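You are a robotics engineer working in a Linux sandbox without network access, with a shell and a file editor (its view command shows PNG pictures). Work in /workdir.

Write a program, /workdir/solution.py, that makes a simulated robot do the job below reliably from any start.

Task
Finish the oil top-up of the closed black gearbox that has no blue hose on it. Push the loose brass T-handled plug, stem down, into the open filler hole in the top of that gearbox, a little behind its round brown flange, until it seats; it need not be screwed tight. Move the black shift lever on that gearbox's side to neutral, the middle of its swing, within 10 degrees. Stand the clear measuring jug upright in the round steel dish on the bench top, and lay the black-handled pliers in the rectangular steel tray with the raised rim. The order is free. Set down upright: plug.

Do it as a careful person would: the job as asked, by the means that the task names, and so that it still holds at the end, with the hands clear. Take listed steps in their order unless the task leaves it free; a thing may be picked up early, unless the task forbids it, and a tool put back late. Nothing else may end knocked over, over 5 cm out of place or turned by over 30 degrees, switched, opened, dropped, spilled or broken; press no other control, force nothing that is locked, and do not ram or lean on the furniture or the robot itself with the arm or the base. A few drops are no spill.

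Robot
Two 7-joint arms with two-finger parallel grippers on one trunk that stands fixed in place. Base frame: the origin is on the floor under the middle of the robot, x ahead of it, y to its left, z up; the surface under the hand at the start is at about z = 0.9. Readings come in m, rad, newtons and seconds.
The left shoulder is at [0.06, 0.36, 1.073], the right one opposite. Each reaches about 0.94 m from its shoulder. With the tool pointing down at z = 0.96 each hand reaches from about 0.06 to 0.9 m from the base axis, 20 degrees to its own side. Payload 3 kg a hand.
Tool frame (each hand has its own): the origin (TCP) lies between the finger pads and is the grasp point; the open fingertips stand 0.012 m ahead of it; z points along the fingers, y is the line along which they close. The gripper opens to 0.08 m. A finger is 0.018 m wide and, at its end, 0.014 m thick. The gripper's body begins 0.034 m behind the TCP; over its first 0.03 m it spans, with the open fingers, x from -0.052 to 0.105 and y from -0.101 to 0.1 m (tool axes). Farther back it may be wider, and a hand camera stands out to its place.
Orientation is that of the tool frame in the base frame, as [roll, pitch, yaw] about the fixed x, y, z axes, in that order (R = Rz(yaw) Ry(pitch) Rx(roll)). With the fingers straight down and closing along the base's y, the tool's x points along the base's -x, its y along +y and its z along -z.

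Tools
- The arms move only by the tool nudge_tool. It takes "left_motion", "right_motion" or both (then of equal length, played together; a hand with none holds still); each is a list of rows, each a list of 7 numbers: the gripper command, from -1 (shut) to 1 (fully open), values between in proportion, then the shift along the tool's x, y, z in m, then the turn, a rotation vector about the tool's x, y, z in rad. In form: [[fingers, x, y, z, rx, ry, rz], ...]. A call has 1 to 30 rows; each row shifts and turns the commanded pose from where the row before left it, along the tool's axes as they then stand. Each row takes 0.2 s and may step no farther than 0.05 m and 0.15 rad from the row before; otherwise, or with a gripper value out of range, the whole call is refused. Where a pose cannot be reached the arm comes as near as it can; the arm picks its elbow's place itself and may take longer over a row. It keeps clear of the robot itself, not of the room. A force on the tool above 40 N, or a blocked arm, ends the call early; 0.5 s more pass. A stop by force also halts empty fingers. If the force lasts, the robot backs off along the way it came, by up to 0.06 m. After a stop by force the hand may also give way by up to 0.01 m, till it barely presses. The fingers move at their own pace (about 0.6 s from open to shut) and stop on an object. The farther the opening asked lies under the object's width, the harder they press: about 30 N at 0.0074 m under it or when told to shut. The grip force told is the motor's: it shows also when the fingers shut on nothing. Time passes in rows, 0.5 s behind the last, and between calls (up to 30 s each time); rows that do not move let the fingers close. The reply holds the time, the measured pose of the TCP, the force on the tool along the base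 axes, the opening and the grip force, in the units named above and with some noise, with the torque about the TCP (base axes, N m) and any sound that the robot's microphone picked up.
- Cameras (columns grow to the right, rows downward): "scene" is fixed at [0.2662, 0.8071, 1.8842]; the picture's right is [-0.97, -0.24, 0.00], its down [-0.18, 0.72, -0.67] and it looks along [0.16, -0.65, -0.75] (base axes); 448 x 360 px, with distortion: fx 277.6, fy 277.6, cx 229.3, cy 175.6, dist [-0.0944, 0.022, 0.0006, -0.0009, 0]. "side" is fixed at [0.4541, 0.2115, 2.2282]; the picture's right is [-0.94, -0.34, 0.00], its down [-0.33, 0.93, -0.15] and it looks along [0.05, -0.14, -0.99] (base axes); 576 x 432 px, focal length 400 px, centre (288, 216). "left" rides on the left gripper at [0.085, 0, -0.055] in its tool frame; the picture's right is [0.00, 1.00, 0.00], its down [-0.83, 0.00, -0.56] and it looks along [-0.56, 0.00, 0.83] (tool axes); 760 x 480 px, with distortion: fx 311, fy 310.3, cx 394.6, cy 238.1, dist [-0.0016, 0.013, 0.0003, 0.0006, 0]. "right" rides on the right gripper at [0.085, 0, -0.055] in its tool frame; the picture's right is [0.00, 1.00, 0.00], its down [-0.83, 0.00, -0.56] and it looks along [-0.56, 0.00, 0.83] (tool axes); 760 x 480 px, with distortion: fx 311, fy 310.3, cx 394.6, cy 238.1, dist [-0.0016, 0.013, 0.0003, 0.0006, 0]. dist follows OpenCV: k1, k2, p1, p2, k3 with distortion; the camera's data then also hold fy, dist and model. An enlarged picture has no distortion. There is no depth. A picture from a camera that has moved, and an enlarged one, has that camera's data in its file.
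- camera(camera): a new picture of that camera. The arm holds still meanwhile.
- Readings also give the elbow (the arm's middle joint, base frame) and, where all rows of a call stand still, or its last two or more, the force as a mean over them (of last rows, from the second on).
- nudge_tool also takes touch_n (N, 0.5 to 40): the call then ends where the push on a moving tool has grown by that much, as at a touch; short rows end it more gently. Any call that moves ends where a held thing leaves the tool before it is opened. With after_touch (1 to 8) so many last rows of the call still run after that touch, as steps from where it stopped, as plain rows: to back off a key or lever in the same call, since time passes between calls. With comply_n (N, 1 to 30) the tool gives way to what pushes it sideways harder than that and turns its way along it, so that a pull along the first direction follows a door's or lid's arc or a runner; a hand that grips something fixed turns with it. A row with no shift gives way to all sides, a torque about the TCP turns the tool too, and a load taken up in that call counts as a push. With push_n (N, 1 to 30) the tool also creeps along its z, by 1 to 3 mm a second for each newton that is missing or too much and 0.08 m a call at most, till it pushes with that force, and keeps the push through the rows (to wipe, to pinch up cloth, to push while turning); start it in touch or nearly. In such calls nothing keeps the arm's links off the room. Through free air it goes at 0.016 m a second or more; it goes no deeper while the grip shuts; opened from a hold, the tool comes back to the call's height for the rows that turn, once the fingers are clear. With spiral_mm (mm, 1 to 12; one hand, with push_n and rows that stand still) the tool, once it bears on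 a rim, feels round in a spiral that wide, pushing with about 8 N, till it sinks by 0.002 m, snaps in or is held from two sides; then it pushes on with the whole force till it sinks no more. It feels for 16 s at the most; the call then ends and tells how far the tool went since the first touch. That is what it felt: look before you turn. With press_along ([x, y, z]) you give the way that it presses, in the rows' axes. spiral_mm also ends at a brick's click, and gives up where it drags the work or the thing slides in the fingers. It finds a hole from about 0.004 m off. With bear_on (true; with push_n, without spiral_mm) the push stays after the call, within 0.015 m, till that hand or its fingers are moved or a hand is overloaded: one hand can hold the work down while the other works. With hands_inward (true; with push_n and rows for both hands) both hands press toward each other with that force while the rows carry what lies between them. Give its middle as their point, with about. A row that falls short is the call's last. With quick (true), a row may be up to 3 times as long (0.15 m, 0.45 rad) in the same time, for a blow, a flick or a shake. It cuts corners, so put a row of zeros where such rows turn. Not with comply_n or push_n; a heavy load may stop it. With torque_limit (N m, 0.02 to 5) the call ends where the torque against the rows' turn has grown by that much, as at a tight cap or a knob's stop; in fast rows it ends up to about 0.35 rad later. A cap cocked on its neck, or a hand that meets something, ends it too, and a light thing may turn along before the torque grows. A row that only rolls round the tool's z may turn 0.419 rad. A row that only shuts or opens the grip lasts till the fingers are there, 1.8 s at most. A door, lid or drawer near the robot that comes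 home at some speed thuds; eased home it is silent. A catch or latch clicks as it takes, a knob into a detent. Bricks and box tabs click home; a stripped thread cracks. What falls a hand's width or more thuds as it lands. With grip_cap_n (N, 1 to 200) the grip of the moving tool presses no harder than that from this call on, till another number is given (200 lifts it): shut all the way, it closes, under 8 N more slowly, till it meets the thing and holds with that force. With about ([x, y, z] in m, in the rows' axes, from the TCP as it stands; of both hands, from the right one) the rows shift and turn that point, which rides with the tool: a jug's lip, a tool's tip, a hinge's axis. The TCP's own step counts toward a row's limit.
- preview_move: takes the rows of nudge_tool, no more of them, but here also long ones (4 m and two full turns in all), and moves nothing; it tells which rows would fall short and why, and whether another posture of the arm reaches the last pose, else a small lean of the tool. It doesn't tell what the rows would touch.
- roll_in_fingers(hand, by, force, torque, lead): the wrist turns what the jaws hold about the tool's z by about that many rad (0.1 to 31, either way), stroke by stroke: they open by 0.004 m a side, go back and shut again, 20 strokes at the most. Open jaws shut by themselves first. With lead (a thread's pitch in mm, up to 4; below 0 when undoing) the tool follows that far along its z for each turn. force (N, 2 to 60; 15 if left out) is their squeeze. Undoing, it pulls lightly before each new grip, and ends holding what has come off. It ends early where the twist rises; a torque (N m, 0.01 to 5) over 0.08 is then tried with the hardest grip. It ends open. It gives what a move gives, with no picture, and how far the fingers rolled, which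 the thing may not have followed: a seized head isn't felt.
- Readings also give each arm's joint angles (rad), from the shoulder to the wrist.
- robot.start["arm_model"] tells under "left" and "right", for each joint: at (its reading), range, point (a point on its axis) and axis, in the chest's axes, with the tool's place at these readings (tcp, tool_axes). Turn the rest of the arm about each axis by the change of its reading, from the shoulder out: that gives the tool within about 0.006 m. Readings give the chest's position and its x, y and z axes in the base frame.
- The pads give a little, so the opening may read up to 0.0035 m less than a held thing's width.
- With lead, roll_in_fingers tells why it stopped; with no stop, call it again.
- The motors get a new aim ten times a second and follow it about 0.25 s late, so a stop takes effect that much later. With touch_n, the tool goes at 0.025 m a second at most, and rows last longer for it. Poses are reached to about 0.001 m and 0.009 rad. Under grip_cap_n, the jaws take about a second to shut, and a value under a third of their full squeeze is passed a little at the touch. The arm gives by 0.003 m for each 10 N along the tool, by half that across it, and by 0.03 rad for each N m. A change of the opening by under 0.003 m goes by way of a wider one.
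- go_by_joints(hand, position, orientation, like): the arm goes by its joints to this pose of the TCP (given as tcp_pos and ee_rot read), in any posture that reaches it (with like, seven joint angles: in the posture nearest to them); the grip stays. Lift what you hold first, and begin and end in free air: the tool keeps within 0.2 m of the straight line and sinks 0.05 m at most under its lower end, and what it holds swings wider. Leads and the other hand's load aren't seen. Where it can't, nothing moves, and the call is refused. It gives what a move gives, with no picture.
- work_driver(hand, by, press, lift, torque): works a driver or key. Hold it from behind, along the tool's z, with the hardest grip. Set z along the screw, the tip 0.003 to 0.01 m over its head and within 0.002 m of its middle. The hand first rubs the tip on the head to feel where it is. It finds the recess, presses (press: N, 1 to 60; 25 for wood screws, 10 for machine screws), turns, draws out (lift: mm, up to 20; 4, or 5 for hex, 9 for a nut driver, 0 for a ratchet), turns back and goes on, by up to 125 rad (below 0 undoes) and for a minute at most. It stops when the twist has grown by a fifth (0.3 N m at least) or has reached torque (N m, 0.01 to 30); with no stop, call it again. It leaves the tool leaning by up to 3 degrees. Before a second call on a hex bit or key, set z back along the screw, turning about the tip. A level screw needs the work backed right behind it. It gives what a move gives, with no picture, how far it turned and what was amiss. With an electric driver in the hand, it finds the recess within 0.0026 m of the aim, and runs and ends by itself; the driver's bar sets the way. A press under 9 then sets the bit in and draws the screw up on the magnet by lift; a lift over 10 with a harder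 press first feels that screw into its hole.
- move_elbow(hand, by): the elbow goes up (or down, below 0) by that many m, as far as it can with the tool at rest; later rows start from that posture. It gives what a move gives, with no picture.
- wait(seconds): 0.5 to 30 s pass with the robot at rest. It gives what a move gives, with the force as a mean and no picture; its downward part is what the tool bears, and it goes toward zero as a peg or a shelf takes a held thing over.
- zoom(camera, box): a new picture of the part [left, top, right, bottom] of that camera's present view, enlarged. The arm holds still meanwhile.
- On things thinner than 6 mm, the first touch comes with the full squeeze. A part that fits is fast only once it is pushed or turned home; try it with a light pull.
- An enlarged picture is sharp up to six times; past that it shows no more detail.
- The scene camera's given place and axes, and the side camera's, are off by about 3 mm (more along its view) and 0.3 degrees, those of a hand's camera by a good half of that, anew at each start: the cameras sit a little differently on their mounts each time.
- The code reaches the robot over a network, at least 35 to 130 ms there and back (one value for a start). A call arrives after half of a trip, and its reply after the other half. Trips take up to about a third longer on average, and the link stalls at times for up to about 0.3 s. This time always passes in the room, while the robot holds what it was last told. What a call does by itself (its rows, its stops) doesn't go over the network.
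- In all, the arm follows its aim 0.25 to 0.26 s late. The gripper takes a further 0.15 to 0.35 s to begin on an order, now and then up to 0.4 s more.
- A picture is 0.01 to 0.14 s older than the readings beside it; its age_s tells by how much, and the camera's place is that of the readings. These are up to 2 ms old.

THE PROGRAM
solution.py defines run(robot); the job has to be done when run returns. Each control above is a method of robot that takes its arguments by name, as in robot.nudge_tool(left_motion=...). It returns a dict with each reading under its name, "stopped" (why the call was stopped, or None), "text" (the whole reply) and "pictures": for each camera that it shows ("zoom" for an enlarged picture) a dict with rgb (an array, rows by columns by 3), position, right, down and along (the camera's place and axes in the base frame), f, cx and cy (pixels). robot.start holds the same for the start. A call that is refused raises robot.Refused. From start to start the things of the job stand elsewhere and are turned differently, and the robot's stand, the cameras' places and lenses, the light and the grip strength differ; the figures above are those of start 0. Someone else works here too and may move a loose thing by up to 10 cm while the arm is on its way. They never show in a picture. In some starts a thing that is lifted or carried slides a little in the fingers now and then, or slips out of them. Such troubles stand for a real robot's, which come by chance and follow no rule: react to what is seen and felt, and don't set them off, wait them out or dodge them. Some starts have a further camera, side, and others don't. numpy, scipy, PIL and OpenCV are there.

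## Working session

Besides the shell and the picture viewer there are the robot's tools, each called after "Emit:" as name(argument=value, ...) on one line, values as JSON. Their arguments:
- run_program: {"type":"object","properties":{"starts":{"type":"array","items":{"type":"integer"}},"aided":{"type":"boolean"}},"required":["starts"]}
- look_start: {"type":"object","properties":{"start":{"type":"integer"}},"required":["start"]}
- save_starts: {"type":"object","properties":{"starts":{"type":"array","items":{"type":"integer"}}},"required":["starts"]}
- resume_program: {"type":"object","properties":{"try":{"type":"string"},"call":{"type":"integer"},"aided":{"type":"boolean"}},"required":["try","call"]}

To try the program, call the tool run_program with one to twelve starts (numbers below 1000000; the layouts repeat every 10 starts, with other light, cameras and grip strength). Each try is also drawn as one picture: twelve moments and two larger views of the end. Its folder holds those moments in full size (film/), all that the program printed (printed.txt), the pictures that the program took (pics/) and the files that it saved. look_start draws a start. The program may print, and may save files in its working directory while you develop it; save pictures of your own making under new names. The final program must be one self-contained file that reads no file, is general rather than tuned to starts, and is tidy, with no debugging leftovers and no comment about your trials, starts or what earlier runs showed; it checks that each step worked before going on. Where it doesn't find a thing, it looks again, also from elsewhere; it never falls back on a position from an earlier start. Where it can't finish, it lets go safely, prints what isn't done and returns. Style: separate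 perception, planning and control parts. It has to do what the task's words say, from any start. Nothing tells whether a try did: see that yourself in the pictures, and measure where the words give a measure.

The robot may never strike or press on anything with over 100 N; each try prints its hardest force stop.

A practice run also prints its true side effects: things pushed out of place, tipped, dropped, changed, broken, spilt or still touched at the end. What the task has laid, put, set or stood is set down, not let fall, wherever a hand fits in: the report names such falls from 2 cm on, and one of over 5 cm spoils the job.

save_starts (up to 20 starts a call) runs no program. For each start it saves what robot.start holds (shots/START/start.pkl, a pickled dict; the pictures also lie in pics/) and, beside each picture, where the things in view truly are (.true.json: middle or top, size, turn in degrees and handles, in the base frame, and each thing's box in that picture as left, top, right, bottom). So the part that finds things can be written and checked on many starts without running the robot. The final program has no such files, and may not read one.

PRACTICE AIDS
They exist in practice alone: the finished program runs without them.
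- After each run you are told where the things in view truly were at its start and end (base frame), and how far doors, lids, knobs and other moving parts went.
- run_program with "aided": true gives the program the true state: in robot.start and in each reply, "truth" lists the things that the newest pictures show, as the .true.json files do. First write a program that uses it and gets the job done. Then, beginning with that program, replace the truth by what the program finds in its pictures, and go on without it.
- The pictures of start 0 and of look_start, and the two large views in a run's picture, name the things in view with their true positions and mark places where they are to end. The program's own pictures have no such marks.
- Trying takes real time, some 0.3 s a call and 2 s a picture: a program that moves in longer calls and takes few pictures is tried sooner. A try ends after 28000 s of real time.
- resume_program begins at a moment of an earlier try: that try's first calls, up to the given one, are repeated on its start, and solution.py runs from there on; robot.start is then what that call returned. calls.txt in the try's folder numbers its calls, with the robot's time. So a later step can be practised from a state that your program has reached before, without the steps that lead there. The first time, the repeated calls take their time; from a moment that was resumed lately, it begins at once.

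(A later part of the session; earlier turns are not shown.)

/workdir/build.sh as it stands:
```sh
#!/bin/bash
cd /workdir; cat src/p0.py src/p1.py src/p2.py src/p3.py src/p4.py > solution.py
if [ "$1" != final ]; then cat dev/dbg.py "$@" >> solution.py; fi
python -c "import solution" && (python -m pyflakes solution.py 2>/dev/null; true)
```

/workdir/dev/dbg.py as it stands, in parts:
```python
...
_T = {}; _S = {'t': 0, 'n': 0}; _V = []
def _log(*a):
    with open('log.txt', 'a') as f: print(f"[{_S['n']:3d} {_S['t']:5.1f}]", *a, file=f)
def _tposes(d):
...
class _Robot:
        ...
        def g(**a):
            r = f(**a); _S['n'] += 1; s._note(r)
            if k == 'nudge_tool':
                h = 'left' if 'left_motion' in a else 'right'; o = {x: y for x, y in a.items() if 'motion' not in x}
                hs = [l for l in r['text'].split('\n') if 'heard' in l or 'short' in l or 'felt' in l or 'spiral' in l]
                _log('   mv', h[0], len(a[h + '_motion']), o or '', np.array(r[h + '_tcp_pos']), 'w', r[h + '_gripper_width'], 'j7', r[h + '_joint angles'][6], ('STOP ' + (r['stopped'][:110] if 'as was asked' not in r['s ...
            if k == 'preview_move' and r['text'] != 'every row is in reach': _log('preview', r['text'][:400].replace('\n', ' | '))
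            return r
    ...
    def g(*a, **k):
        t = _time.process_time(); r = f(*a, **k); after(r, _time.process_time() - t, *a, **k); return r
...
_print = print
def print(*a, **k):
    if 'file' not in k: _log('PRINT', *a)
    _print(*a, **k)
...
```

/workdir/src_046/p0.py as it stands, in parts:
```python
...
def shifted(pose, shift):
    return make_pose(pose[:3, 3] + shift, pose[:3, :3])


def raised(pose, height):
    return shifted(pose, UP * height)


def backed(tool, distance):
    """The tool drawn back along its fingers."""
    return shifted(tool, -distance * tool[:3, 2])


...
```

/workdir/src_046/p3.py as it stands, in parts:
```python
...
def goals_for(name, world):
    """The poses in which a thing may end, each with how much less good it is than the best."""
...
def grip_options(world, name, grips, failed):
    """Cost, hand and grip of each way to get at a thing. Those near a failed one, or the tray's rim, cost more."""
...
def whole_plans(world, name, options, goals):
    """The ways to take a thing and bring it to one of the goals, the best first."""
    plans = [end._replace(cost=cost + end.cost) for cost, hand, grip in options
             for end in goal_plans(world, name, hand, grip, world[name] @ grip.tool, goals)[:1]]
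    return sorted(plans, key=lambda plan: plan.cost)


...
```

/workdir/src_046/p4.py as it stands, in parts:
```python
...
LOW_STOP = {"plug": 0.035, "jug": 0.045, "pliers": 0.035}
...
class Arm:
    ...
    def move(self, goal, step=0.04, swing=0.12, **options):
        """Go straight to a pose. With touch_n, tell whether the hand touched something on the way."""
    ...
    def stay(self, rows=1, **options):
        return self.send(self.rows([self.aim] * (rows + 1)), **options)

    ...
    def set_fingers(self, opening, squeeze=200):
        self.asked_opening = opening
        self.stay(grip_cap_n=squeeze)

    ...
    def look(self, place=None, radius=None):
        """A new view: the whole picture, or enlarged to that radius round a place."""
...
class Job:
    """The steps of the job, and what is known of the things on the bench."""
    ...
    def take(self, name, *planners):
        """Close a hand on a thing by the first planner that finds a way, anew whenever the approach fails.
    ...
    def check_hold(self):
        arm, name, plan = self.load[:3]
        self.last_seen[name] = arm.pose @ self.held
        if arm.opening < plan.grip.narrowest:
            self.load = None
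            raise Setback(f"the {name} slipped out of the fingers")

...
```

Emit:
run_program(starts=[115,126,147,133,134,149], aided=true)

```text
start 115: the program ran to its end; ended at 80 s after 40 calls; force stops 0; side effects: oil jug tipped; oil jug is still touched; picture: runs/051_start115/film.png
truly, at the start (base frame, m): oil filler plug middle [0.44, 0.2, 0.918], turned -90.0 degrees; bolted gearbox middle [0.686, 0.08, 1.065], turned 90.0 degrees; bolted shift lever middle [0.615, -0.017, 1.171], turned to 31.9 degrees (shut -32.0, open 32.0); measuring jug middle [0.44, -0.122, 0.972], turned 98.0 degrees; parts dish top [0.665, -0.194, 0.914], turned -163.0 degrees; circlip pliers middle [0.571, 0.419, 0.905], turned -90.0 degrees; drying tray top [0.41, 0.505, 0.901], turned 96.0 degrees; inner mounting bolt middle [0.7, -0.107, 1.148], turned to 0.0 degrees (shut 0.0, open 14283.0); bolted output coupling middle [0.52, 0.06, 1.112], turned to 0.0 degrees (shut 0.0, open 360.0); bolt shank middle [0.7, -0.07, 1.148], slid to 0.0 (shut 0.0, open 0.063); outer mounting bolt middle [0.7, 0.283, 1.149], turned to 0.0 degrees (shut 0.0, open 9474.0); bolt shank middle [0.7, 0.257, 1.149], slid to 0.0 (shut 0.0, open 0.042)
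truly, at the end (base frame, m): oil filler plug middle [0.44, 0.2, 0.918], turned -90.0 degrees; bolted gearbox middle [0.686, 0.08, 1.065], turned 90.0 degrees; bolted shift lever middle [0.615, -0.017, 1.171], turned to 31.9 degrees (shut -32.0, open 32.0); measuring jug middle [0.196, -0.098, 0.763], turned -146.0 degrees; parts dish top [0.665, -0.194, 0.914], turned -163.0 degrees; circlip pliers middle [0.571, 0.419, 0.905], turned -90.0 degrees; drying tray top [0.41, 0.505, 0.901], turned 96.0 degrees; steel tongs middle [0.416, -0.436, 0.908], turned -90.0 degrees; bolted output coupling middle [0.52, 0.06, 1.112], turned to 0.0 degrees (shut 0.0, open 360.0); outer mounting bolt middle [0.7, 0.283, 1.149], turned to 0.0 degrees (shut 0.0, open 9474.0); inner mounting bolt middle [0.7, -0.107, 1.148], turned to 0.0 degrees (shut 0.0, open 14283.0); steel parts dish middle [0.665, -0.194, 0.921], turned -163.0 degrees; bolt shank middle [0.7, 0.257, 1.149], slid to 0.0 (shut 0.0, open 0.042); bolt shank middle [0.7, -0.07, 1.148], slid to 0.0 (shut 0.0, open 0.063); heater dial middle [0.505, -0.568, 0.936], turned to 0.0 degrees (shut 0.0, open 90.0); drying tray middle [0.41, 0.505, 0.909], turned 96.0 degrees
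truly, parts that move: bolted shift lever turns from -32 (shut) to 32 (open) degrees: 31.9 at the start, 31.9 to 31.9 on the way, 31.9 at the end; inner mounting bolt turns from 0 (shut) to 14283 (open) degrees: 0 at the start, 0 to 0 on the way, 0 at the end; bolted output coupling turns from 0 (shut) to 360 (open) degrees: 0 at the start, 0 to 0 on the way, 0 at the end; bolt shank slides from 0 (shut) to 63 (open) mm: 0 at the start, 0 to 0 on the way, 0 at the end; outer mounting bolt turns from 0 (shut) to 9474 (open) degrees: 0 at the start, 0 to 0 on the way, 0 at the end; bolt shank slides from 0 (shut) to 42 (open) mm: 0 at the start, 0 to 0 on the way, 0 at the end; pliers handle turns from 0 (shut) to 14 (open) degrees: -0 at the start, -0 to -0 on the way, -0 at the end; spanners drawer slides from 0 (shut) to 400 (open) mm: 0 at the start, 0 to 0 on the way, -0 at the end
RES 6 stopped in row 7 (right hand): leg 26 h 0.068 went 0.203 0.163 z 0.763 tilt 81

start 126: the program ran to its end; ended at 29 s after 17 calls; force stops 0; side effects: measuring jug was let fall 5 cm into its place; picture: runs/051_start126/film.png
truly, at the start (base frame, m): oil filler plug middle [0.39, 0.15, 0.918], turned -90.0 degrees; bolted gearbox middle [0.636, 0.03, 1.065], turned 90.0 degrees; bolted shift lever middle [0.565, -0.068, 1.171], turned to 31.9 degrees (shut -32.0, open 32.0); measuring jug middle [0.338, -0.207, 0.972], turned -91.0 degrees; parts dish top [0.53, -0.348, 0.914], turned 157.0 degrees; circlip pliers middle [0.522, 0.369, 0.905], turned -90.0 degrees; drying tray top [0.345, 0.454, 0.901], turned 89.0 degrees; bolted output coupling middle [0.47, 0.01, 1.112], turned to 0.0 degrees (shut 0.0, open 360.0); bolt shank middle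 [0.65, -0.12, 1.148], slid to 0.0 (shut 0.0, open 0.063); inner mounting bolt middle [0.65, -0.157, 1.148], turned to 0.0 degrees (shut 0.0, open 14283.0); bolt shank middle [0.65, 0.207, 1.149], slid to 0.0 (shut 0.0, open 0.042); outer mounting bolt middle [0.65, 0.233, 1.149], turned to 0.0 degrees (shut 0.0, open 9474.0)
truly, at the end (base frame, m): oil filler plug middle [0.39, 0.15, 0.918], turned -90.0 degrees; bolted gearbox middle [0.636, 0.03, 1.065], turned 90.0 degrees; bolted shift lever middle [0.565, -0.068, 1.171], turned to 31.9 degrees (shut -32.0, open 32.0); measuring jug middle [0.289, -0.372, 0.98], turned -101.0 degrees; parts dish top [0.53, -0.348, 0.914], turned 157.0 degrees; circlip pliers middle [0.522, 0.369, 0.905], turned -90.0 degrees; drying tray top [0.345, 0.454, 0.901], turned 89.0 degrees; bolted output coupling middle [0.47, 0.01, 1.112], turned to 0.0 degrees (shut 0.0, open 360.0); steel parts dish middle [0.53, -0.348, 0.921], turned 157.0 degrees; outer mounting bolt middle [0.65, 0.233, 1.149], turned to 0.0 degrees (shut 0.0, open 9474.0); steel tongs middle [0.366, -0.486, 0.908], turned -90.0 degrees; inner mounting bolt middle [0.65, -0.157, 1.148], turned to 0.0 degrees (shut 0.0, open 14283.0); bolt shank middle [0.65, -0.12, 1.148], slid to 0.0 (shut 0.0, open 0.063); bolt shank middle [0.65, 0.207, 1.149], slid to 0.0 (shut 0.0, open 0.042); clutch spring middle [0.8, 0.387, 1.195], turned -82.0 degrees; drying tray middle [0.345, 0.454, 0.909], turned 89.0 degrees
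truly, parts that move: bolted shift lever turns from -32 (shut) to 32 (open) degrees: 31.9 at the start, 31.9 to 31.9 on the way, 31.9 at the end; bolted output coupling turns from 0 (shut) to 360 (open) degrees: 0 at the start, 0 to 0 on the way, 0 at the end; bolt shank slides from 0 (shut) to 63 (open) mm: 0 at the start, 0 to 0 on the way, 0 at the end; inner mounting bolt turns from 0 (shut) to 14283 (open) degrees: 0 at the start, 0 to 0 on the way, 0 at the end; bolt shank slides from 0 (shut) to 42 (open) mm: 0 at the start, 0 to 0 on the way, 0 at the end; outer mounting bolt turns from 0 (shut) to 9474 (open) degrees: 0 at the start, 0 to 0 on the way, 0 at the end; spanners drawer slides from 0 (shut) to 400 (open) mm: 0 at the start, 0 to 0 on the way, 0 at the end; heater dial turns from 0 (shut) to 90 (open) degrees: 0 at the start, 0 to 0 on the way, 0 at the end
RES 6 stopped in row 8 (right hand): leg 2 h 0.07 went 0.047 -0.017 z 0.98 tilt 11

start 147: the program ran to its end; ended at 75 s after 39 calls; force stops 0; side effects: oil jug tipped; oil jug is still touched; oil jug was dropped, not set down; measuring jug was let fall 21 cm into its place; picture: runs/051_start147/film.png
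truly, at the start (base frame, m): oil filler plug middle [0.44, 0.0, 0.918], turned -90.0 degrees; bolted gearbox middle [0.686, -0.12, 1.065], turned 90.0 degrees; bolted shift lever middle [0.615, -0.218, 1.171], turned to 31.9 degrees (shut -32.0, open 32.0); measuring jug middle [0.444, -0.181, 0.972], turned -77.0 degrees; parts dish top [0.651, -0.411, 0.914], turned 127.0 degrees; circlip pliers middle [0.572, 0.219, 0.905], turned -90.0 degrees; drying tray top [0.383, 0.43, 0.901], turned 116.0 degrees; bolted output coupling middle [0.52, -0.14, 1.112], turned to 0.0 degrees (shut 0.0, open 360.0); bolt shank middle [0.7, -0.27, 1.148], slid to 0.0 (shut 0.0, open 0.063); inner mounting bolt middle [0.7, -0.307, 1.148], turned to 0.0 degrees (shut 0.0, open 14283.0)
truly, at the end (base frame, m): oil filler plug middle [0.44, 0.0, 0.918], turned -90.0 degrees; bolted gearbox middle [0.686, -0.12, 1.065], turned 90.0 degrees; bolted shift lever middle [0.615, -0.218, 1.171], turned to 31.9 degrees (shut -32.0, open 32.0); measuring jug middle [0.209, -0.292, 0.774], turned 4.0 degrees; parts dish top [0.651, -0.411, 0.914], turned 127.0 degrees; circlip pliers middle [0.572, 0.219, 0.905], turned -90.0 degrees; drying tray top [0.383, 0.43, 0.901], turned 116.0 degrees; bolted output coupling middle [0.52, -0.14, 1.112], turned to 0.0 degrees (shut 0.0, open 360.0); inner mounting bolt middle [0.7, -0.307, 1.148], turned to 0.0 degrees (shut 0.0, open 14283.0); bolt shank middle [0.7, -0.27, 1.148], slid to 0.0 (shut 0.0, open 0.063); steel tongs middle [0.415, -0.636, 0.908], turned -90.0 degrees; steel parts dish middle [0.651, -0.411, 0.921], turned 127.0 degrees; spanners drawer middle [0.459, -0.3, 0.74], slid to -0.0 (shut 0.0, open 0.4); drying tray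 middle [0.383, 0.43, 0.909], turned 116.0 degrees
truly, parts that move: bolted shift lever turns from -32 (shut) to 32 (open) degrees: 31.9 at the start, 31.9 to 31.9 on the way, 31.9 at the end; bolted output coupling turns from 0 (shut) to 360 (open) degrees: 0 at the start, 0 to 0 on the way, 0 at the end; bolt shank slides from 0 (shut) to 63 (open) mm: 0 at the start, 0 to 0 on the way, 0 at the end; inner mounting bolt turns from 0 (shut) to 14283 (open) degrees: 0 at the start, 0 to 0 on the way, 0 at the end; bolt shank slides from 0 (shut) to 42 (open) mm: 0 at the start, 0 to 0 on the way, 0 at the end; spanners drawer slides from 0 (shut) to 400 (open) mm: 0 at the start, 0 to 0 on the way, -0 at the end; outer mounting bolt turns from 0 (shut) to 9474 (open) degrees: 0 at the start, 0 to 0 on the way, 0 at the end
RES 6 stopped in row 8 (right hand): leg 24 h 0.066 went 0.18 0.096 z 0.774 tilt 91

start 133: the program ran to its end; ended at 253 s after 134 calls; force stops 0; side effects: none; picture: runs/051_start133/film.png
truly, at the start (base frame, m): oil filler plug middle [0.44, 0.0, 0.918], turned -90.0 degrees; bolted gearbox middle [0.686, -0.12, 1.065], turned 90.0 degrees; bolted shift lever middle [0.615, -0.218, 1.171], turned to 31.9 degrees (shut -32.0, open 32.0); measuring jug middle [0.372, -0.318, 0.972], turned 71.0 degrees; parts dish top [0.623, -0.459, 0.914], turned -153.0 degrees; circlip pliers middle [0.572, 0.219, 0.905], turned -90.0 degrees; drying tray top [0.42, 0.194, 0.901], turned -83.0 degrees; bolted output coupling middle [0.52, -0.14, 1.112], turned to 0.0 degrees (shut 0.0, open 360.0); outer mounting bolt middle [0.7, 0.083, 1.149], turned to 0.0 degrees (shut 0.0, open 9474.0); bolt shank middle [0.7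, 0.056, 1.149], slid to 0.0 (shut 0.0, open 0.042); bolt shank middle [0.7, -0.27, 1.148], slid to 0.0 (shut 0.0, open 0.063); inner mounting bolt middle [0.7, -0.307, 1.148], turned to 0.0 degrees (shut 0.0, open 14283.0)
truly, at the end (base frame, m): oil filler plug middle [0.44, 0.0, 0.918], turned -90.0 degrees; bolted gearbox middle [0.686, -0.12, 1.065], turned 90.0 degrees; bolted shift lever middle [0.615, -0.218, 1.171], turned to 31.9 degrees (shut -32.0, open 32.0); measuring jug middle [0.295, -0.42, 0.972], turned 61.0 degrees; parts dish top [0.623, -0.459, 0.914], turned -153.0 degrees; circlip pliers middle [0.572, 0.219, 0.905], turned -90.0 degrees; drying tray top [0.42, 0.194, 0.901], turned -83.0 degrees; steel tongs middle [0.415, -0.636, 0.908], turned -90.0 degrees; bolted output coupling middle [0.52, -0.14, 1.112], turned to 0.0 degrees (shut 0.0, open 360.0); inner mounting bolt middle [0.7, -0.307, 1.148], turned to 0.0 degrees (shut 0.0, open 14283.0); steel parts dish middle [0.623, -0.459, 0.921], turned -153.0 degrees; bolt shank middle [0.7, -0.27, 1.148], slid to 0.0 (shut 0.0, open 0.063); heater dial middle [0.505, -0.768, 0.936], turned to 0.0 degrees (shut 0.0, open 90.0)
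truly, parts that move: bolted shift lever turns from -32 (shut) to 32 (open) degrees: 31.9 at the start, 31.9 to 31.9 on the way, 31.9 at the end; bolted output coupling turns from 0 (shut) to 360 (open) degrees: 0 at the start, 0 to 0 on the way, 0 at the end; outer mounting bolt turns from 0 (shut) to 9474 (open) degrees: 0 at the start, 0 to 0 on the way, 0 at the end; bolt shank slides from 0 (shut) to 42 (open) mm: 0 at the start, 0 to 0 on the way, 0 at the end; bolt shank slides from 0 (shut) to 63 (open) mm: 0 at the start, 0 to 0 on the way, 0 at the end; inner mounting bolt turns from 0 (shut) to 14283 (open) degrees: 0 at the start, 0 to 0 on the way, 0 at the end; spanners drawer slides from 0 (shut) to 400 (open) mm: 0 at the start, 0 to 0 on the way, 0 at the end; bearings drawer slides from 0 (shut) to 400 (open) mm: 0 at the start, 0 to 0 on the way, 0 at the end
RES 6 stopped in row 5 (right hand): leg 53 h 0.07 went 0.064 -0.032 z 0.972 tilt 0
RES 6 held to the end 4 [0.952, 1.113]

start 134: the program ran to its end; ended at 236 s after 111 calls; force stops 0; side effects: none; picture: runs/051_start134/film.png
truly, at the start (base frame, m): oil filler plug middle [0.39, 0.15, 0.918], turned -90.0 degrees; bolted gearbox middle [0.636, 0.03, 1.065], turned 90.0 degrees; bolted shift lever middle [0.565, -0.068, 1.171], turned to 31.9 degrees (shut -32.0, open 32.0); measuring jug middle [0.291, -0.18, 0.972], turned -3.0 degrees; parts dish top [0.549, -0.299, 0.914], turned 85.0 degrees; circlip pliers middle [0.522, 0.369, 0.905], turned -90.0 degrees; drying tray top [0.347, 0.283, 0.901], turned -176.0 degrees; inner mounting bolt middle [0.65, -0.157, 1.148], turned to 0.0 degrees (shut 0.0, open 14283.0); bolt shank middle [0.65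, -0.12, 1.148], slid to 0.0 (shut 0.0, open 0.063); bolted output coupling middle [0.47, 0.01, 1.112], turned to 0.0 degrees (shut 0.0, open 360.0); bolt shank middle [0.65, 0.207, 1.149], slid to 0.0 (shut 0.0, open 0.042); outer mounting bolt middle [0.65, 0.233, 1.149], turned to 0.0 degrees (shut 0.0, open 9474.0)
truly, at the end (base frame, m): oil filler plug middle [0.39, 0.15, 0.918], turned -90.0 degrees; bolted gearbox middle [0.636, 0.03, 1.065], turned 90.0 degrees; bolted shift lever middle [0.565, -0.068, 1.171], turned to 31.9 degrees (shut -32.0, open 32.0); measuring jug middle [0.283, -0.176, 0.972], turned 2.0 degrees; parts dish top [0.549, -0.299, 0.914], turned 85.0 degrees; circlip pliers middle [0.522, 0.369, 0.905], turned -90.0 degrees; drying tray top [0.347, 0.283, 0.901], turned -176.0 degrees; bolted output coupling middle [0.47, 0.01, 1.112], turned to 0.0 degrees (shut 0.0, open 360.0); bolt shank middle [0.65, -0.12, 1.148], slid to 0.0 (shut 0.0, open 0.063); inner mounting bolt middle [0.65, -0.157, 1.148], turned to 0.0 degrees (shut 0.0, open 14283.0); outer mounting bolt middle [0.65, 0.233, 1.149], turned to 0.0 degrees (shut 0.0, open 9474.0); bolt shank middle [0.65, 0.207, 1.149], slid to 0.0 (shut 0.0, open 0.042); steel parts dish middle [0.549, -0.299, 0.921], turned 85.0 degrees; pliers handle middle [0.492, 0.387, 0.906], turned to -0.0 degrees (shut 0.0, open 14.0); hosed input shaft middle [0.782, 0.618, 1.13], turned to -0.0 degrees (shut 0.0, open 360.0); clutch spring middle [0.812, 0.297, 1.189], turned -82.0 degrees
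truly, parts that move: bolted shift lever turns from -32 (shut) to 32 (open) degrees: 31.9 at the start, 31.9 to 31.9 on the way, 31.9 at the end; inner mounting bolt turns from 0 (shut) to 14283 (open) degrees: 0 at the start, 0 to 0 on the way, 0 at the end; bolt shank slides from 0 (shut) to 63 (open) mm: 0 at the start, 0 to 0 on the way, 0 at the end; bolted output coupling turns from 0 (shut) to 360 (open) degrees: 0 at the start, 0 to 0 on the way, 0 at the end; bolt shank slides from 0 (shut) to 42 (open) mm: 0 at the start, 0 to 0 on the way, 0 at the end; outer mounting bolt turns from 0 (shut) to 9474 (open) degrees: 0 at the start, 0 to 0 on the way, 0 at the end; pliers handle turns from 0 (shut) to 14 (open) degrees: -0 at the start, -0 to -0 on the way, -0 at the end; spanners drawer slides from 0 (shut) to 400 (open) mm: 0 at the start, 0 to 0 on the way, 0 at the end
RES 6 held to the end 4 [0.956, 1.114]

start 149: the program ran to its end; ended at 230 s after 111 calls; force stops 0; side effects: none; picture: runs/051_start149/film.png
truly, at the start (base frame, m): oil filler plug middle [0.44, 0.2, 0.918], turned -90.0 degrees; bolted gearbox middle [0.686, 0.08, 1.065], turned 90.0 degrees; bolted shift lever middle [0.615, -0.018, 1.171], turned to 31.9 degrees (shut -32.0, open 32.0); measuring jug middle [0.386, -0.092, 0.972], turned 137.0 degrees; parts dish top [0.6, -0.23, 0.914], turned -80.0 degrees; circlip pliers middle [0.572, 0.419, 0.905], turned -90.0 degrees; drying tray top [0.38, 0.454, 0.901], turned 28.0 degrees; bolted output coupling middle [0.52, 0.06, 1.112], turned to 0.0 degrees (shut 0.0, open 360.0)
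truly, at the end (base frame, m): oil filler plug middle [0.44, 0.2, 0.918], turned -90.0 degrees; bolted gearbox middle [0.686, 0.08, 1.065], turned 90.0 degrees; bolted shift lever middle [0.615, -0.018, 1.171], turned to 31.9 degrees (shut -32.0, open 32.0); measuring jug middle [0.385, -0.093, 0.972], turned 143.0 degrees; parts dish top [0.6, -0.23, 0.914], turned -80.0 degrees; circlip pliers middle [0.572, 0.419, 0.905], turned -90.0 degrees; drying tray top [0.38, 0.454, 0.901], turned 28.0 degrees; bolted output coupling middle [0.52, 0.06, 1.112], turned to 0.0 degrees (shut 0.0, open 360.0); inner mounting bolt middle [0.7, -0.107, 1.148], turned to 0.0 degrees (shut 0.0, open 14283.0); bolt shank middle [0.7, -0.07, 1.148], slid to 0.0 (shut 0.0, open 0.063); outer mounting bolt middle [0.7, 0.283, 1.149], turned to 0.0 degrees (shut 0.0, open 9474.0); steel parts dish middle [0.6, -0.23, 0.921], turned -80.0 degrees; bolt shank middle [0.7, 0.256, 1.149], slid to 0.0 (shut 0.0, open 0.042); steel tongs middle [0.415, -0.436, 0.908], turned -90.0 degrees; drying tray middle [0.38, 0.454, 0.909], turned 28.0 degrees; pliers handle middle [0.542, 0.437, 0.906], turned to -0.0 degrees (shut 0.0, open 14.0)
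truly, parts that move: bolted shift lever turns from -32 (shut) to 32 (open) degrees: 31.9 at the start, 31.9 to 31.9 on the way, 31.9 at the end; bolted output coupling turns from 0 (shut) to 360 (open) degrees: 0 at the start, 0 to 0 on the way, 0 at the end; outer mounting bolt turns from 0 (shut) to 9474 (open) degrees: 0 at the start, 0 to 0 on the way, 0 at the end; bolt shank slides from 0 (shut) to 42 (open) mm: 0 at the start, 0 to 0 on the way, 0 at the end; pliers handle turns from 0 (shut) to 14 (open) degrees: -0 at the start, -0 to -0 on the way, -0 at the end; inner mounting bolt turns from 0 (shut) to 14283 (open) degrees: 0 at the start, 0 to 0 on the way, 0 at the end; bolt shank slides from 0 (shut) to 63 (open) mm: 0 at the start, 0 to 0 on the way, 0 at the end; spanners drawer slides from 0 (shut) to 400 (open) mm: 0 at the start, 0 to 0 on the way, 0 at the end
RES 6 held to the end 2 [0.964, 1.115]
```

```bash
cd /workdir && cat > dev/fall.py <<'E'
# dev: let the jug go from several heights, and record how it ends
_fg = firm_grips
_C = dict(deeper=0)
def firm_grips(name):
    return [g._replace(tool=backed(g.tool, -_C['deeper'])) if name == 'jug' else g for g in _fg(name)]
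def run(robot):
    try:
        R = _Robot(robot); job = Job(R); job.search = lambda names: None
        home = _tposes(_T)['jug']; _C['deeper'] = 0.006 * (_tposes(_T)['gearbox'][0, 3] > 0.6)
        spot = np.array([_tposes(_T)['gearbox'][0, 3] - 0.24, _tposes(_T)['gearbox'][1, 3] - 0.2]); out = []
        for h, how in [(h, how) for h in (0.03, 0.04, 0.046, 0.052, 0.06, 0.069, 0.069) for how in ('open', 'wide', 'cap')]:
            job.world.update({k: v for k, v in _tposes(_T).items() if k != 'filler'}); job.failed_grips.clear()
            job.take('jug', lambda w, n, f: whole_plans(w, n, [o for o in grip_options(w, n, firm_grips(n), f) if o[1] == 'right'], goals_for(n, w))); a = job.load.arm
            a.move(backed(a.aim, h), 0.012); at = (a.aim @ job.held)[:3, 3]
            a.move(shifted(a.aim, [*(spot + [0, 0.03] - at[:2]), 0]), 0.022)
            try:
                if how == 'cap': a.move(shifted(a.aim, [0, -0.05, 0]), 0.01, grip_cap_n=1); a.stay(5)
                else: a.asked_opening = a.opening + (0.004 if how == 'open' else 0.012); a.move(shifted(a.aim, [0, -0.06, 0]), 0.015)
            except Setback as e: pass
            at = (a.pose @ job.held)[:3, 3]; side = (a.pose[:3, 3] - at)[:2]; side /= np.linalg.norm(side); w = a.opening
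            job.load = None; a.set_fingers(0.03); a.move(backed(a.aim, 0.08)); R.camera(camera='right'); t = _T['measuring jug']
            d = _tposes(_T)['jug'][:2, 3] - at[:2]
            out.append(f"{h} {how} {1e3 * d @ side:.0f}" + (f" T{t['tilt']}" if t['tilt'] > 3 else ''))
            if t['tilt'] > 10: break
    except Exception: _log(_tb.format_exc()); _print(_tb.format_exc()[-200:])
    print('RES deeper', _C['deeper'], '; '.join(out))
E
./build.sh dev/fall.py
```

```text
(no output)
```

Emit:
run_program(starts=[0,2,6,8], aided=true)

```text
start 0: the program ran to its end; ended at 360 s after 314 calls; force stops 0; side effects: oil jug was dropped, not set down; measuring jug was let fall 6 cm into its place; picture: runs/052_start0/film.png
truly, at the start (base frame, m): oil filler plug middle [0.44, 0.15, 0.918], turned -90.0 degrees; bolted gearbox middle [0.686, 0.03, 1.065], turned 90.0 degrees; bolted shift lever middle [0.615, -0.068, 1.171], turned to 31.9 degrees (shut -32.0, open 32.0); measuring jug middle [0.402, -0.18, 0.972], turned -129.0 degrees; parts dish top [0.611, -0.368, 0.914], turned -177.0 degrees; circlip pliers middle [0.572, 0.369, 0.905], turned -90.0 degrees; drying tray top [0.4, 0.416, 0.901], turned 94.0 degrees; inner mounting bolt middle [0.7, -0.157, 1.148], turned to 0.0 degrees (shut 0.0, open 14283.0); bolted output coupling middle [0.52, 0.01, 1.112], turned to 0.0 degrees (shut 0.0, open 360.0); bolt shank middle [0.7, -0.12, 1.148], slid to 0.0 (shut 0.0, open 0.063); bolt shank middle [0.7, 0.206, 1.149], slid to 0.0 (shut 0.0, open 0.042); outer mounting bolt middle [0.7, 0.233, 1.149], turned to 0.0 degrees (shut 0.0, open 9474.0)
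truly, at the end (base frame, m): oil filler plug middle [0.44, 0.15, 0.918], turned -90.0 degrees; bolted gearbox middle [0.686, 0.03, 1.065], turned 90.0 degrees; bolted shift lever middle [0.615, -0.068, 1.171], turned to 31.9 degrees (shut -32.0, open 32.0); measuring jug middle [0.386, -0.236, 0.972], turned -140.0 degrees; parts dish top [0.611, -0.368, 0.914], turned -177.0 degrees; circlip pliers middle [0.572, 0.369, 0.905], turned -90.0 degrees; drying tray top [0.4, 0.416, 0.901], turned 94.0 degrees; bolted output coupling middle [0.52, 0.01, 1.112], turned to 0.0 degrees (shut 0.0, open 360.0); inner mounting bolt middle [0.7, -0.157, 1.148], turned to 0.0 degrees (shut 0.0, open 14283.0); bolt shank middle [0.7, -0.12, 1.148], slid to 0.0 (shut 0.0, open 0.063); steel parts dish middle [0.611, -0.368, 0.921], turned -177.0 degrees; steel tongs middle [0.415, -0.486, 0.908], turned -90.0 degrees; outer mounting bolt middle [0.7, 0.233, 1.149], turned to 0.0 degrees (shut 0.0, open 9474.0); bolt shank middle [0.7, 0.206, 1.149], slid to 0.0 (shut 0.0, open 0.042); drying tray middle [0.4, 0.416, 0.909], turned 94.0 degrees; spanners drawer middle [0.46, -0.15, 0.74], slid to 0.0 (shut 0.0, open 0.4)
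truly, parts that move: bolted shift lever turns from -32 (shut) to 32 (open) degrees: 31.9 at the start, 31.9 to 31.9 on the way, 31.9 at the end; inner mounting bolt turns from 0 (shut) to 14283 (open) degrees: 0 at the start, 0 to 0 on the way, 0 at the end; bolted output coupling turns from 0 (shut) to 360 (open) degrees: 0 at the start, 0 to 0 on the way, 0 at the end; bolt shank slides from 0 (shut) to 63 (open) mm: 0 at the start, 0 to 0 on the way, 0 at the end; bolt shank slides from 0 (shut) to 42 (open) mm: 0 at the start, 0 to 0 on the way, 0 at the end; outer mounting bolt turns from 0 (shut) to 9474 (open) degrees: 0 at the start, 0 to 0 on the way, 0 at the end; pliers handle turns from 0 (shut) to 14 (open) degrees: -0 at the start, -0 to -0 on the way, -0 at the end; spanners drawer slides from 0 (shut) to 400 (open) mm: 0 at the start, 0 to 0 on the way, 0 at the end
RES deeper 0.006 0.03 open 2; 0.03 wide 8; 0.03 cap 13; 0.04 open 7; 0.04 wide -1; 0.04 cap 18; 0.046 open 6; 0.046 wide -14; 0.046 cap 13; 0.052 open -26; 0.052 wide -13; 0.052 cap 19; 0.06 open -3; 0.06 wide 1; 0.06 cap 28; 0.069 open 12; 0.069 wide 12; 0.069 cap 30; 0.069 open 62; 0.069 wide -33; 0.069 cap 55

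start 2: the program ran to its end; ended at 126 s after 108 calls; force stops 0; side effects: oil jug tipped; picture: runs/052_start2/film.png
truly, at the start (base frame, m): oil filler plug middle [0.44, 0.2, 0.918], turned -90.0 degrees; bolted gearbox middle [0.686, 0.08, 1.065], turned 90.0 degrees; bolted shift lever middle [0.615, -0.018, 1.171], turned to 31.9 degrees (shut -32.0, open 32.0); measuring jug middle [0.35, -0.194, 0.972], turned -8.0 degrees; parts dish top [0.672, -0.245, 0.914], turned 101.0 degrees; circlip pliers middle [0.572, 0.419, 0.905], turned -90.0 degrees; drying tray top [0.373, 0.48, 0.901], turned -7.0 degrees; bolted output coupling middle [0.52, 0.06, 1.112], turned to 0.0 degrees (shut 0.0, open 360.0)
truly, at the end (base frame, m): oil filler plug middle [0.44, 0.2, 0.918], turned -90.0 degrees; bolted gearbox middle [0.686, 0.08, 1.065], turned 90.0 degrees; bolted shift lever middle [0.615, -0.018, 1.171], turned to 31.9 degrees (shut -32.0, open 32.0); measuring jug middle [0.328, -0.208, 0.954], turned -16.0 degrees; parts dish top [0.672, -0.245, 0.914], turned 101.0 degrees; circlip pliers middle [0.572, 0.419, 0.905], turned -90.0 degrees; drying tray top [0.373, 0.48, 0.901], turned -7.0 degrees; bolted output coupling middle [0.52, 0.06, 1.112], turned to 0.0 degrees (shut 0.0, open 360.0); steel tongs middle [0.416, -0.44, 0.908], turned -91.0 degrees; inner mounting bolt middle [0.7, -0.107, 1.148], turned to 0.0 degrees (shut 0.0, open 14283.0); bolt shank middle [0.7, -0.07, 1.148], slid to 0.0 (shut 0.0, open 0.063); outer mounting bolt middle [0.7, 0.283, 1.149], turned to 0.0 degrees (shut 0.0, open 9474.0); bolt shank middle [0.7, 0.256, 1.149], slid to 0.0 (shut 0.0, open 0.042); steel parts dish middle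 [0.672, -0.245, 0.921], turned 101.0 degrees; spanners drawer middle [0.46, -0.1, 0.74], slid to 0.0 (shut 0.0, open 0.4); drying tray middle [0.373, 0.48, 0.909], turned -7.0 degrees
truly, parts that move: bolted shift lever turns from -32 (shut) to 32 (open) degrees: 31.9 at the start, 31.9 to 31.9 on the way, 31.9 at the end; bolted output coupling turns from 0 (shut) to 360 (open) degrees: 0 at the start, 0 to 0 on the way, 0 at the end; outer mounting bolt turns from 0 (shut) to 9474 (open) degrees: 0 at the start, 0 to 0 on the way, 0 at the end; bolt shank slides from 0 (shut) to 42 (open) mm: 0 at the start, 0 to 0 on the way, 0 at the end; pliers handle turns from 0 (shut) to 14 (open) degrees: -0 at the start, -0 to -0 on the way, -0 at the end; inner mounting bolt turns from 0 (shut) to 14283 (open) degrees: 0 at the start, 0 to 0 on the way, 0 at the end; heater dial turns from 0 (shut) to 90 (open) degrees: 0 at the start, 0 to 0 on the way, 0 at the end; bolt shank slides from 0 (shut) to 63 (open) mm: 0 at the start, 0 to 0 on the way, 0 at the end
RES deeper 0.006 0.03 open -2; 0.03 wide -7; 0.03 cap 13; 0.04 open -1; 0.04 wide -4; 0.04 cap 14; 0.046 open 94 T83

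start 6: the program ran to its end; ended at 355 s after 310 calls; force stops 0; side effects: oil jug was dropped, not set down; measuring jug was let fall 6 cm into its place; picture: runs/052_start6/film.png
truly, at the start (base frame, m): oil filler plug middle [0.39, 0.15, 0.918], turned -90.0 degrees; bolted gearbox middle [0.636, 0.03, 1.065], turned 90.0 degrees; bolted shift lever middle [0.565, -0.067, 1.171], turned to 31.9 degrees (shut -32.0, open 32.0); measuring jug middle [0.338, -0.207, 0.972], turned -91.0 degrees; parts dish top [0.53, -0.348, 0.914], turned 157.0 degrees; circlip pliers middle [0.521, 0.369, 0.905], turned -90.0 degrees; drying tray top [0.345, 0.454, 0.901], turned 89.0 degrees; bolted output coupling middle [0.47, 0.01, 1.112], turned to 0.0 degrees (shut 0.0, open 360.0); bolt shank middle [0.65, 0.207, 1.149], slid to 0.0 (shut 0.0, open 0.042); outer mounting bolt middle [0.65, 0.233, 1.149], turned to 0.0 degrees (shut 0.0, open 9474.0); bolt shank middle [0.65, -0.12, 1.148], slid to 0.0 (shut 0.0, open 0.063); inner mounting bolt middle [0.65, -0.157, 1.148], turned to 0.0 degrees (shut 0.0, open 14283.0); clutch spring middle [0.812, 0.297, 1.189], turned -82.0 degrees; clutch spring middle [0.815, 0.275, 1.165], turned -82.0 degrees; clutch spring middle [0.799, 0.387, 1.195], turned -82.0 degrees
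truly, at the end (base frame, m): oil filler plug middle [0.39, 0.15, 0.918], turned -90.0 degrees; bolted gearbox middle [0.636, 0.03, 1.065], turned 90.0 degrees; bolted shift lever middle [0.565, -0.067, 1.171], turned to 31.9 degrees (shut -32.0, open 32.0); measuring jug middle [0.323, -0.187, 0.972], turned -66.0 degrees; parts dish top [0.53, -0.348, 0.914], turned 157.0 degrees; circlip pliers middle [0.521, 0.369, 0.905], turned -90.0 degrees; drying tray top [0.345, 0.454, 0.901], turned 89.0 degrees; bolted output coupling middle [0.47, 0.01, 1.112], turned to -0.4 degrees (shut 0.0, open 360.0); outer mounting bolt middle [0.65, 0.233, 1.149], turned to 0.0 degrees (shut 0.0, open 9474.0); inner mounting bolt middle [0.65, -0.157, 1.148], turned to 0.0 degrees (shut 0.0, open 14283.0); steel tongs middle [0.366, -0.486, 0.908], turned -90.0 degrees; steel parts dish middle [0.53, -0.348, 0.921], turned 157.0 degrees; bolt shank middle [0.65, -0.12, 1.148], slid to 0.0 (shut 0.0, open 0.063); bolt shank middle [0.65, 0.207, 1.149], slid to 0.0 (shut 0.0, open 0.042); drying tray middle [0.345, 0.454, 0.909], turned 89.0 degrees; pliers handle middle [0.491, 0.388, 0.906], turned to -0.0 degrees (shut 0.0, open 14.0)
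truly, parts that move: bolted shift lever turns from -32 (shut) to 32 (open) degrees: 31.9 at the start, 31.9 to 31.9 on the way, 31.9 at the end; bolted output coupling turns from 0 (shut) to 360 (open) degrees: 0 at the start, -0.4 to 0 on the way, -0.4 at the end; bolt shank slides from 0 (shut) to 42 (open) mm: 0 at the start, 0 to 0 on the way, 0 at the end; outer mounting bolt turns from 0 (shut) to 9474 (open) degrees: 0 at the start, 0 to 0 on the way, 0 at the end; bolt shank slides from 0 (shut) to 63 (open) mm: 0 at the start, 0 to 0 on the way, 0 at the end; inner mounting bolt turns from 0 (shut) to 14283 (open) degrees: 0 at the start, 0 to 0 on the way, 0 at the end; spanners drawer slides from 0 (shut) to 400 (open) mm: 0 at the start, 0 to 0 on the way, 0 at the end; pliers handle turns from 0 (shut) to 14 (open) degrees: -0 at the start, -0 to -0 on the way, -0 at the end
RES deeper 0.0 0.03 open 3; 0.03 wide 9; 0.03 cap 2; 0.04 open -3; 0.04 wide -19; 0.04 cap 2; 0.046 open 4; 0.046 wide -15; 0.046 cap 1; 0.052 open 15; 0.052 wide 22; 0.052 cap 3; 0.06 open -36; 0.06 wide -26; 0.06 cap 1; 0.069 open -35; 0.069 wide -22; 0.069 cap 2; 0.069 open -29; 0.069 wide -33; 0.069 cap 8

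start 8: the program ran to its end; ended at 285 s after 244 calls; force stops 0; side effects: oil jug tipped; oil jug is still touched; oil jug was dropped, not set down; picture: runs/052_start8/film.png
truly, at the start (base frame, m): oil filler plug middle [0.39, 0.2, 0.918], turned -90.0 degrees; bolted gearbox middle [0.636, 0.08, 1.065], turned 90.0 degrees; bolted shift lever middle [0.565, -0.017, 1.171], turned to 31.9 degrees (shut -32.0, open 32.0); measuring jug middle [0.318, -0.184, 0.972], turned 169.0 degrees; parts dish top [0.622, -0.226, 0.914], turned 16.0 degrees; circlip pliers middle [0.521, 0.419, 0.905], turned -90.0 degrees; drying tray top [0.318, 0.469, 0.901], turned 172.0 degrees; bolt shank middle [0.65, 0.257, 1.149], slid to 0.0 (shut 0.0, open 0.042); outer mounting bolt middle [0.65, 0.283, 1.149], turned to 0.0 degrees (shut 0.0, open 9474.0); bolted output coupling middle [0.47, 0.06, 1.112], turned to 0.0 degrees (shut 0.0, open 360.0); clutch spring middle [0.812, 0.347, 1.189], turned -82.0 degrees; clutch spring middle [0.815, 0.325, 1.165], turned -82.0 degrees; clutch spring middle [0.799, 0.437, 1.195], turned -82.0 degrees; clutch spring middle [0.817, 0.315, 1.142], turned -82.0 degrees; clutch spring middle [0.796, 0.463, 1.174], turned -82.0 degrees; clutch spring middle [0.794, 0.476, 1.15], turned -82.0 degrees
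truly, at the end (base frame, m): oil filler plug middle [0.39, 0.2, 0.918], turned -90.0 degrees; bolted gearbox middle [0.636, 0.08, 1.065], turned 90.0 degrees; bolted shift lever middle [0.565, -0.017, 1.171], turned to 31.9 degrees (shut -32.0, open 32.0); measuring jug middle [-0.072, -0.047, 0.806], turned -166.0 degrees; parts dish top [0.622, -0.226, 0.914], turned 16.0 degrees; circlip pliers middle [0.521, 0.419, 0.905], turned -90.0 degrees; drying tray top [0.318, 0.469, 0.901], turned 172.0 degrees; bolted output coupling middle [0.47, 0.06, 1.112], turned to 0.0 degrees (shut 0.0, open 360.0); inner mounting bolt middle [0.65, -0.107, 1.148], turned to 0.0 degrees (shut 0.0, open 14283.0); bolt shank middle [0.65, -0.07, 1.148], slid to 0.0 (shut 0.0, open 0.063); outer mounting bolt middle [0.65, 0.283, 1.149], turned to 0.0 degrees (shut 0.0, open 9474.0); steel tongs middle [0.366, -0.436, 0.908], turned -90.0 degrees; bolt shank middle [0.65, 0.257, 1.149], slid to 0.0 (shut 0.0, open 0.042); steel parts dish middle [0.622, -0.226, 0.921], turned 16.0 degrees; pliers handle middle [0.491, 0.438, 0.906], turned to -0.0 degrees (shut 0.0, open 14.0); clutch spring middle [0.812, 0.347, 1.189], turned -82.0 degrees
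truly, parts that move: bolted shift lever turns from -32 (shut) to 32 (open) degrees: 31.9 at the start, 31.9 to 31.9 on the way, 31.9 at the end; bolt shank slides from 0 (shut) to 42 (open) mm: 0 at the start, 0 to 0 on the way, 0 at the end; outer mounting bolt turns from 0 (shut) to 9474 (open) degrees: 0 at the start, 0 to 0 on the way, 0 at the end; bolted output coupling turns from 0 (shut) to 360 (open) degrees: 0 at the start, 0 to 0 on the way, 0 at the end; pliers handle turns from 0 (shut) to 14 (open) degrees: -0 at the start, -0 to -0 on the way, -0 at the end; inner mounting bolt turns from 0 (shut) to 14283 (open) degrees: 0 at the start, 0 to 0 on the way, 0 at the end; bolt shank slides from 0 (shut) to 63 (open) mm: 0 at the start, 0 to 0 on the way, 0 at the end; heater dial turns from 0 (shut) to 90 (open) degrees: 0 at the start, 0 to 0 on the way, 0 at the end
RES deeper 0.0 0.03 open -3; 0.03 wide -6; 0.03 cap 15; 0.04 open -39; 0.04 wide -64; 0.04 cap 15; 0.046 open -43; 0.046 wide -53; 0.046 cap 7; 0.052 open -28; 0.052 wide -60; 0.052 cap 18; 0.06 open -47; 0.06 wide -44; 0.06 cap 43; 0.069 open -286 T86
```

```bash
cd /workdir && cat > dev/tofro.py <<'E'
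# dev: carry the jug to and fro as in the job, and record how each slip ends
_C = dict(legs=120, up=0.028, deeper=0.006)
_fg = firm_grips
def firm_grips(name):
    return [g._replace(tool=backed(g.tool, -_C['deeper'])) if name == 'jug' else g for g in _fg(name)]
LOW_STOP['jug'] = 0.051
def run(robot):
    try:
        R = _Robot(robot); job = Job(R); legs = 0; out = []
        job.search = lambda names: None
        for k in range(5):
            job.world.update({k: v for k, v in _tposes(_T).items() if k != 'filler'}); job.failed_grips.clear()
            try:
                job.take('jug', lambda w, n, f: whole_plans(w, n, [o for o in grip_options(w, n, firm_grips(n), f) if o[1] == 'right'], goals_for(n, w))); a = job.load.arm
                a.move(raised(a.aim, _C['up']), 0.012); g = job.world['gearbox'][:2, 3]
                A = shifted(a.aim, [*(g + [-0.23, -0.17] - (a.aim @ job.held)[:2, 3]), 0]); B = shifted(A, [0.0, -0.1, 0]); msg = 'end'
                while legs < _C['legs']:
                    legs += 1; a.move(A if legs % 2 else B, 0.015, 0.1); job.check_hold()
                    if legs % 2 == 0:
                        a.look(); t = _T['measuring jug']; _log('leg', legs, t['foot_top_z'], t['tilt'], a.opening)
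                        if t['foot_top_z'][0] < 0.908: msg = 'down'; break
            except Setback as e: msg = str(e)[:30]
            at = (a.pose @ job.held)[:3, 3]; w = a.opening; a.look(); t = dict(_T['measuring jug'])
            job.load = None; a.set_fingers(0.05); a.move(backed(a.aim, 0.09)); a.look(); u = _T['measuring jug']
            out.append(f"{msg} leg {legs} w {w} foot {t['foot_top_z'][0]} tilt {t['tilt']} then off {1e3 * np.linalg.norm(_tposes(_T)['jug'][:2, 3] - at[:2]):.0f} tilt {u['tilt']}")
            if u['tilt'] > 10 or msg == 'end': break
    except Exception: _log(_tb.format_exc()); _print(_tb.format_exc()[-300:])
    print('RES', '; '.join(out))
E
./build.sh dev/tofro.py
```

```text
(no output)
```

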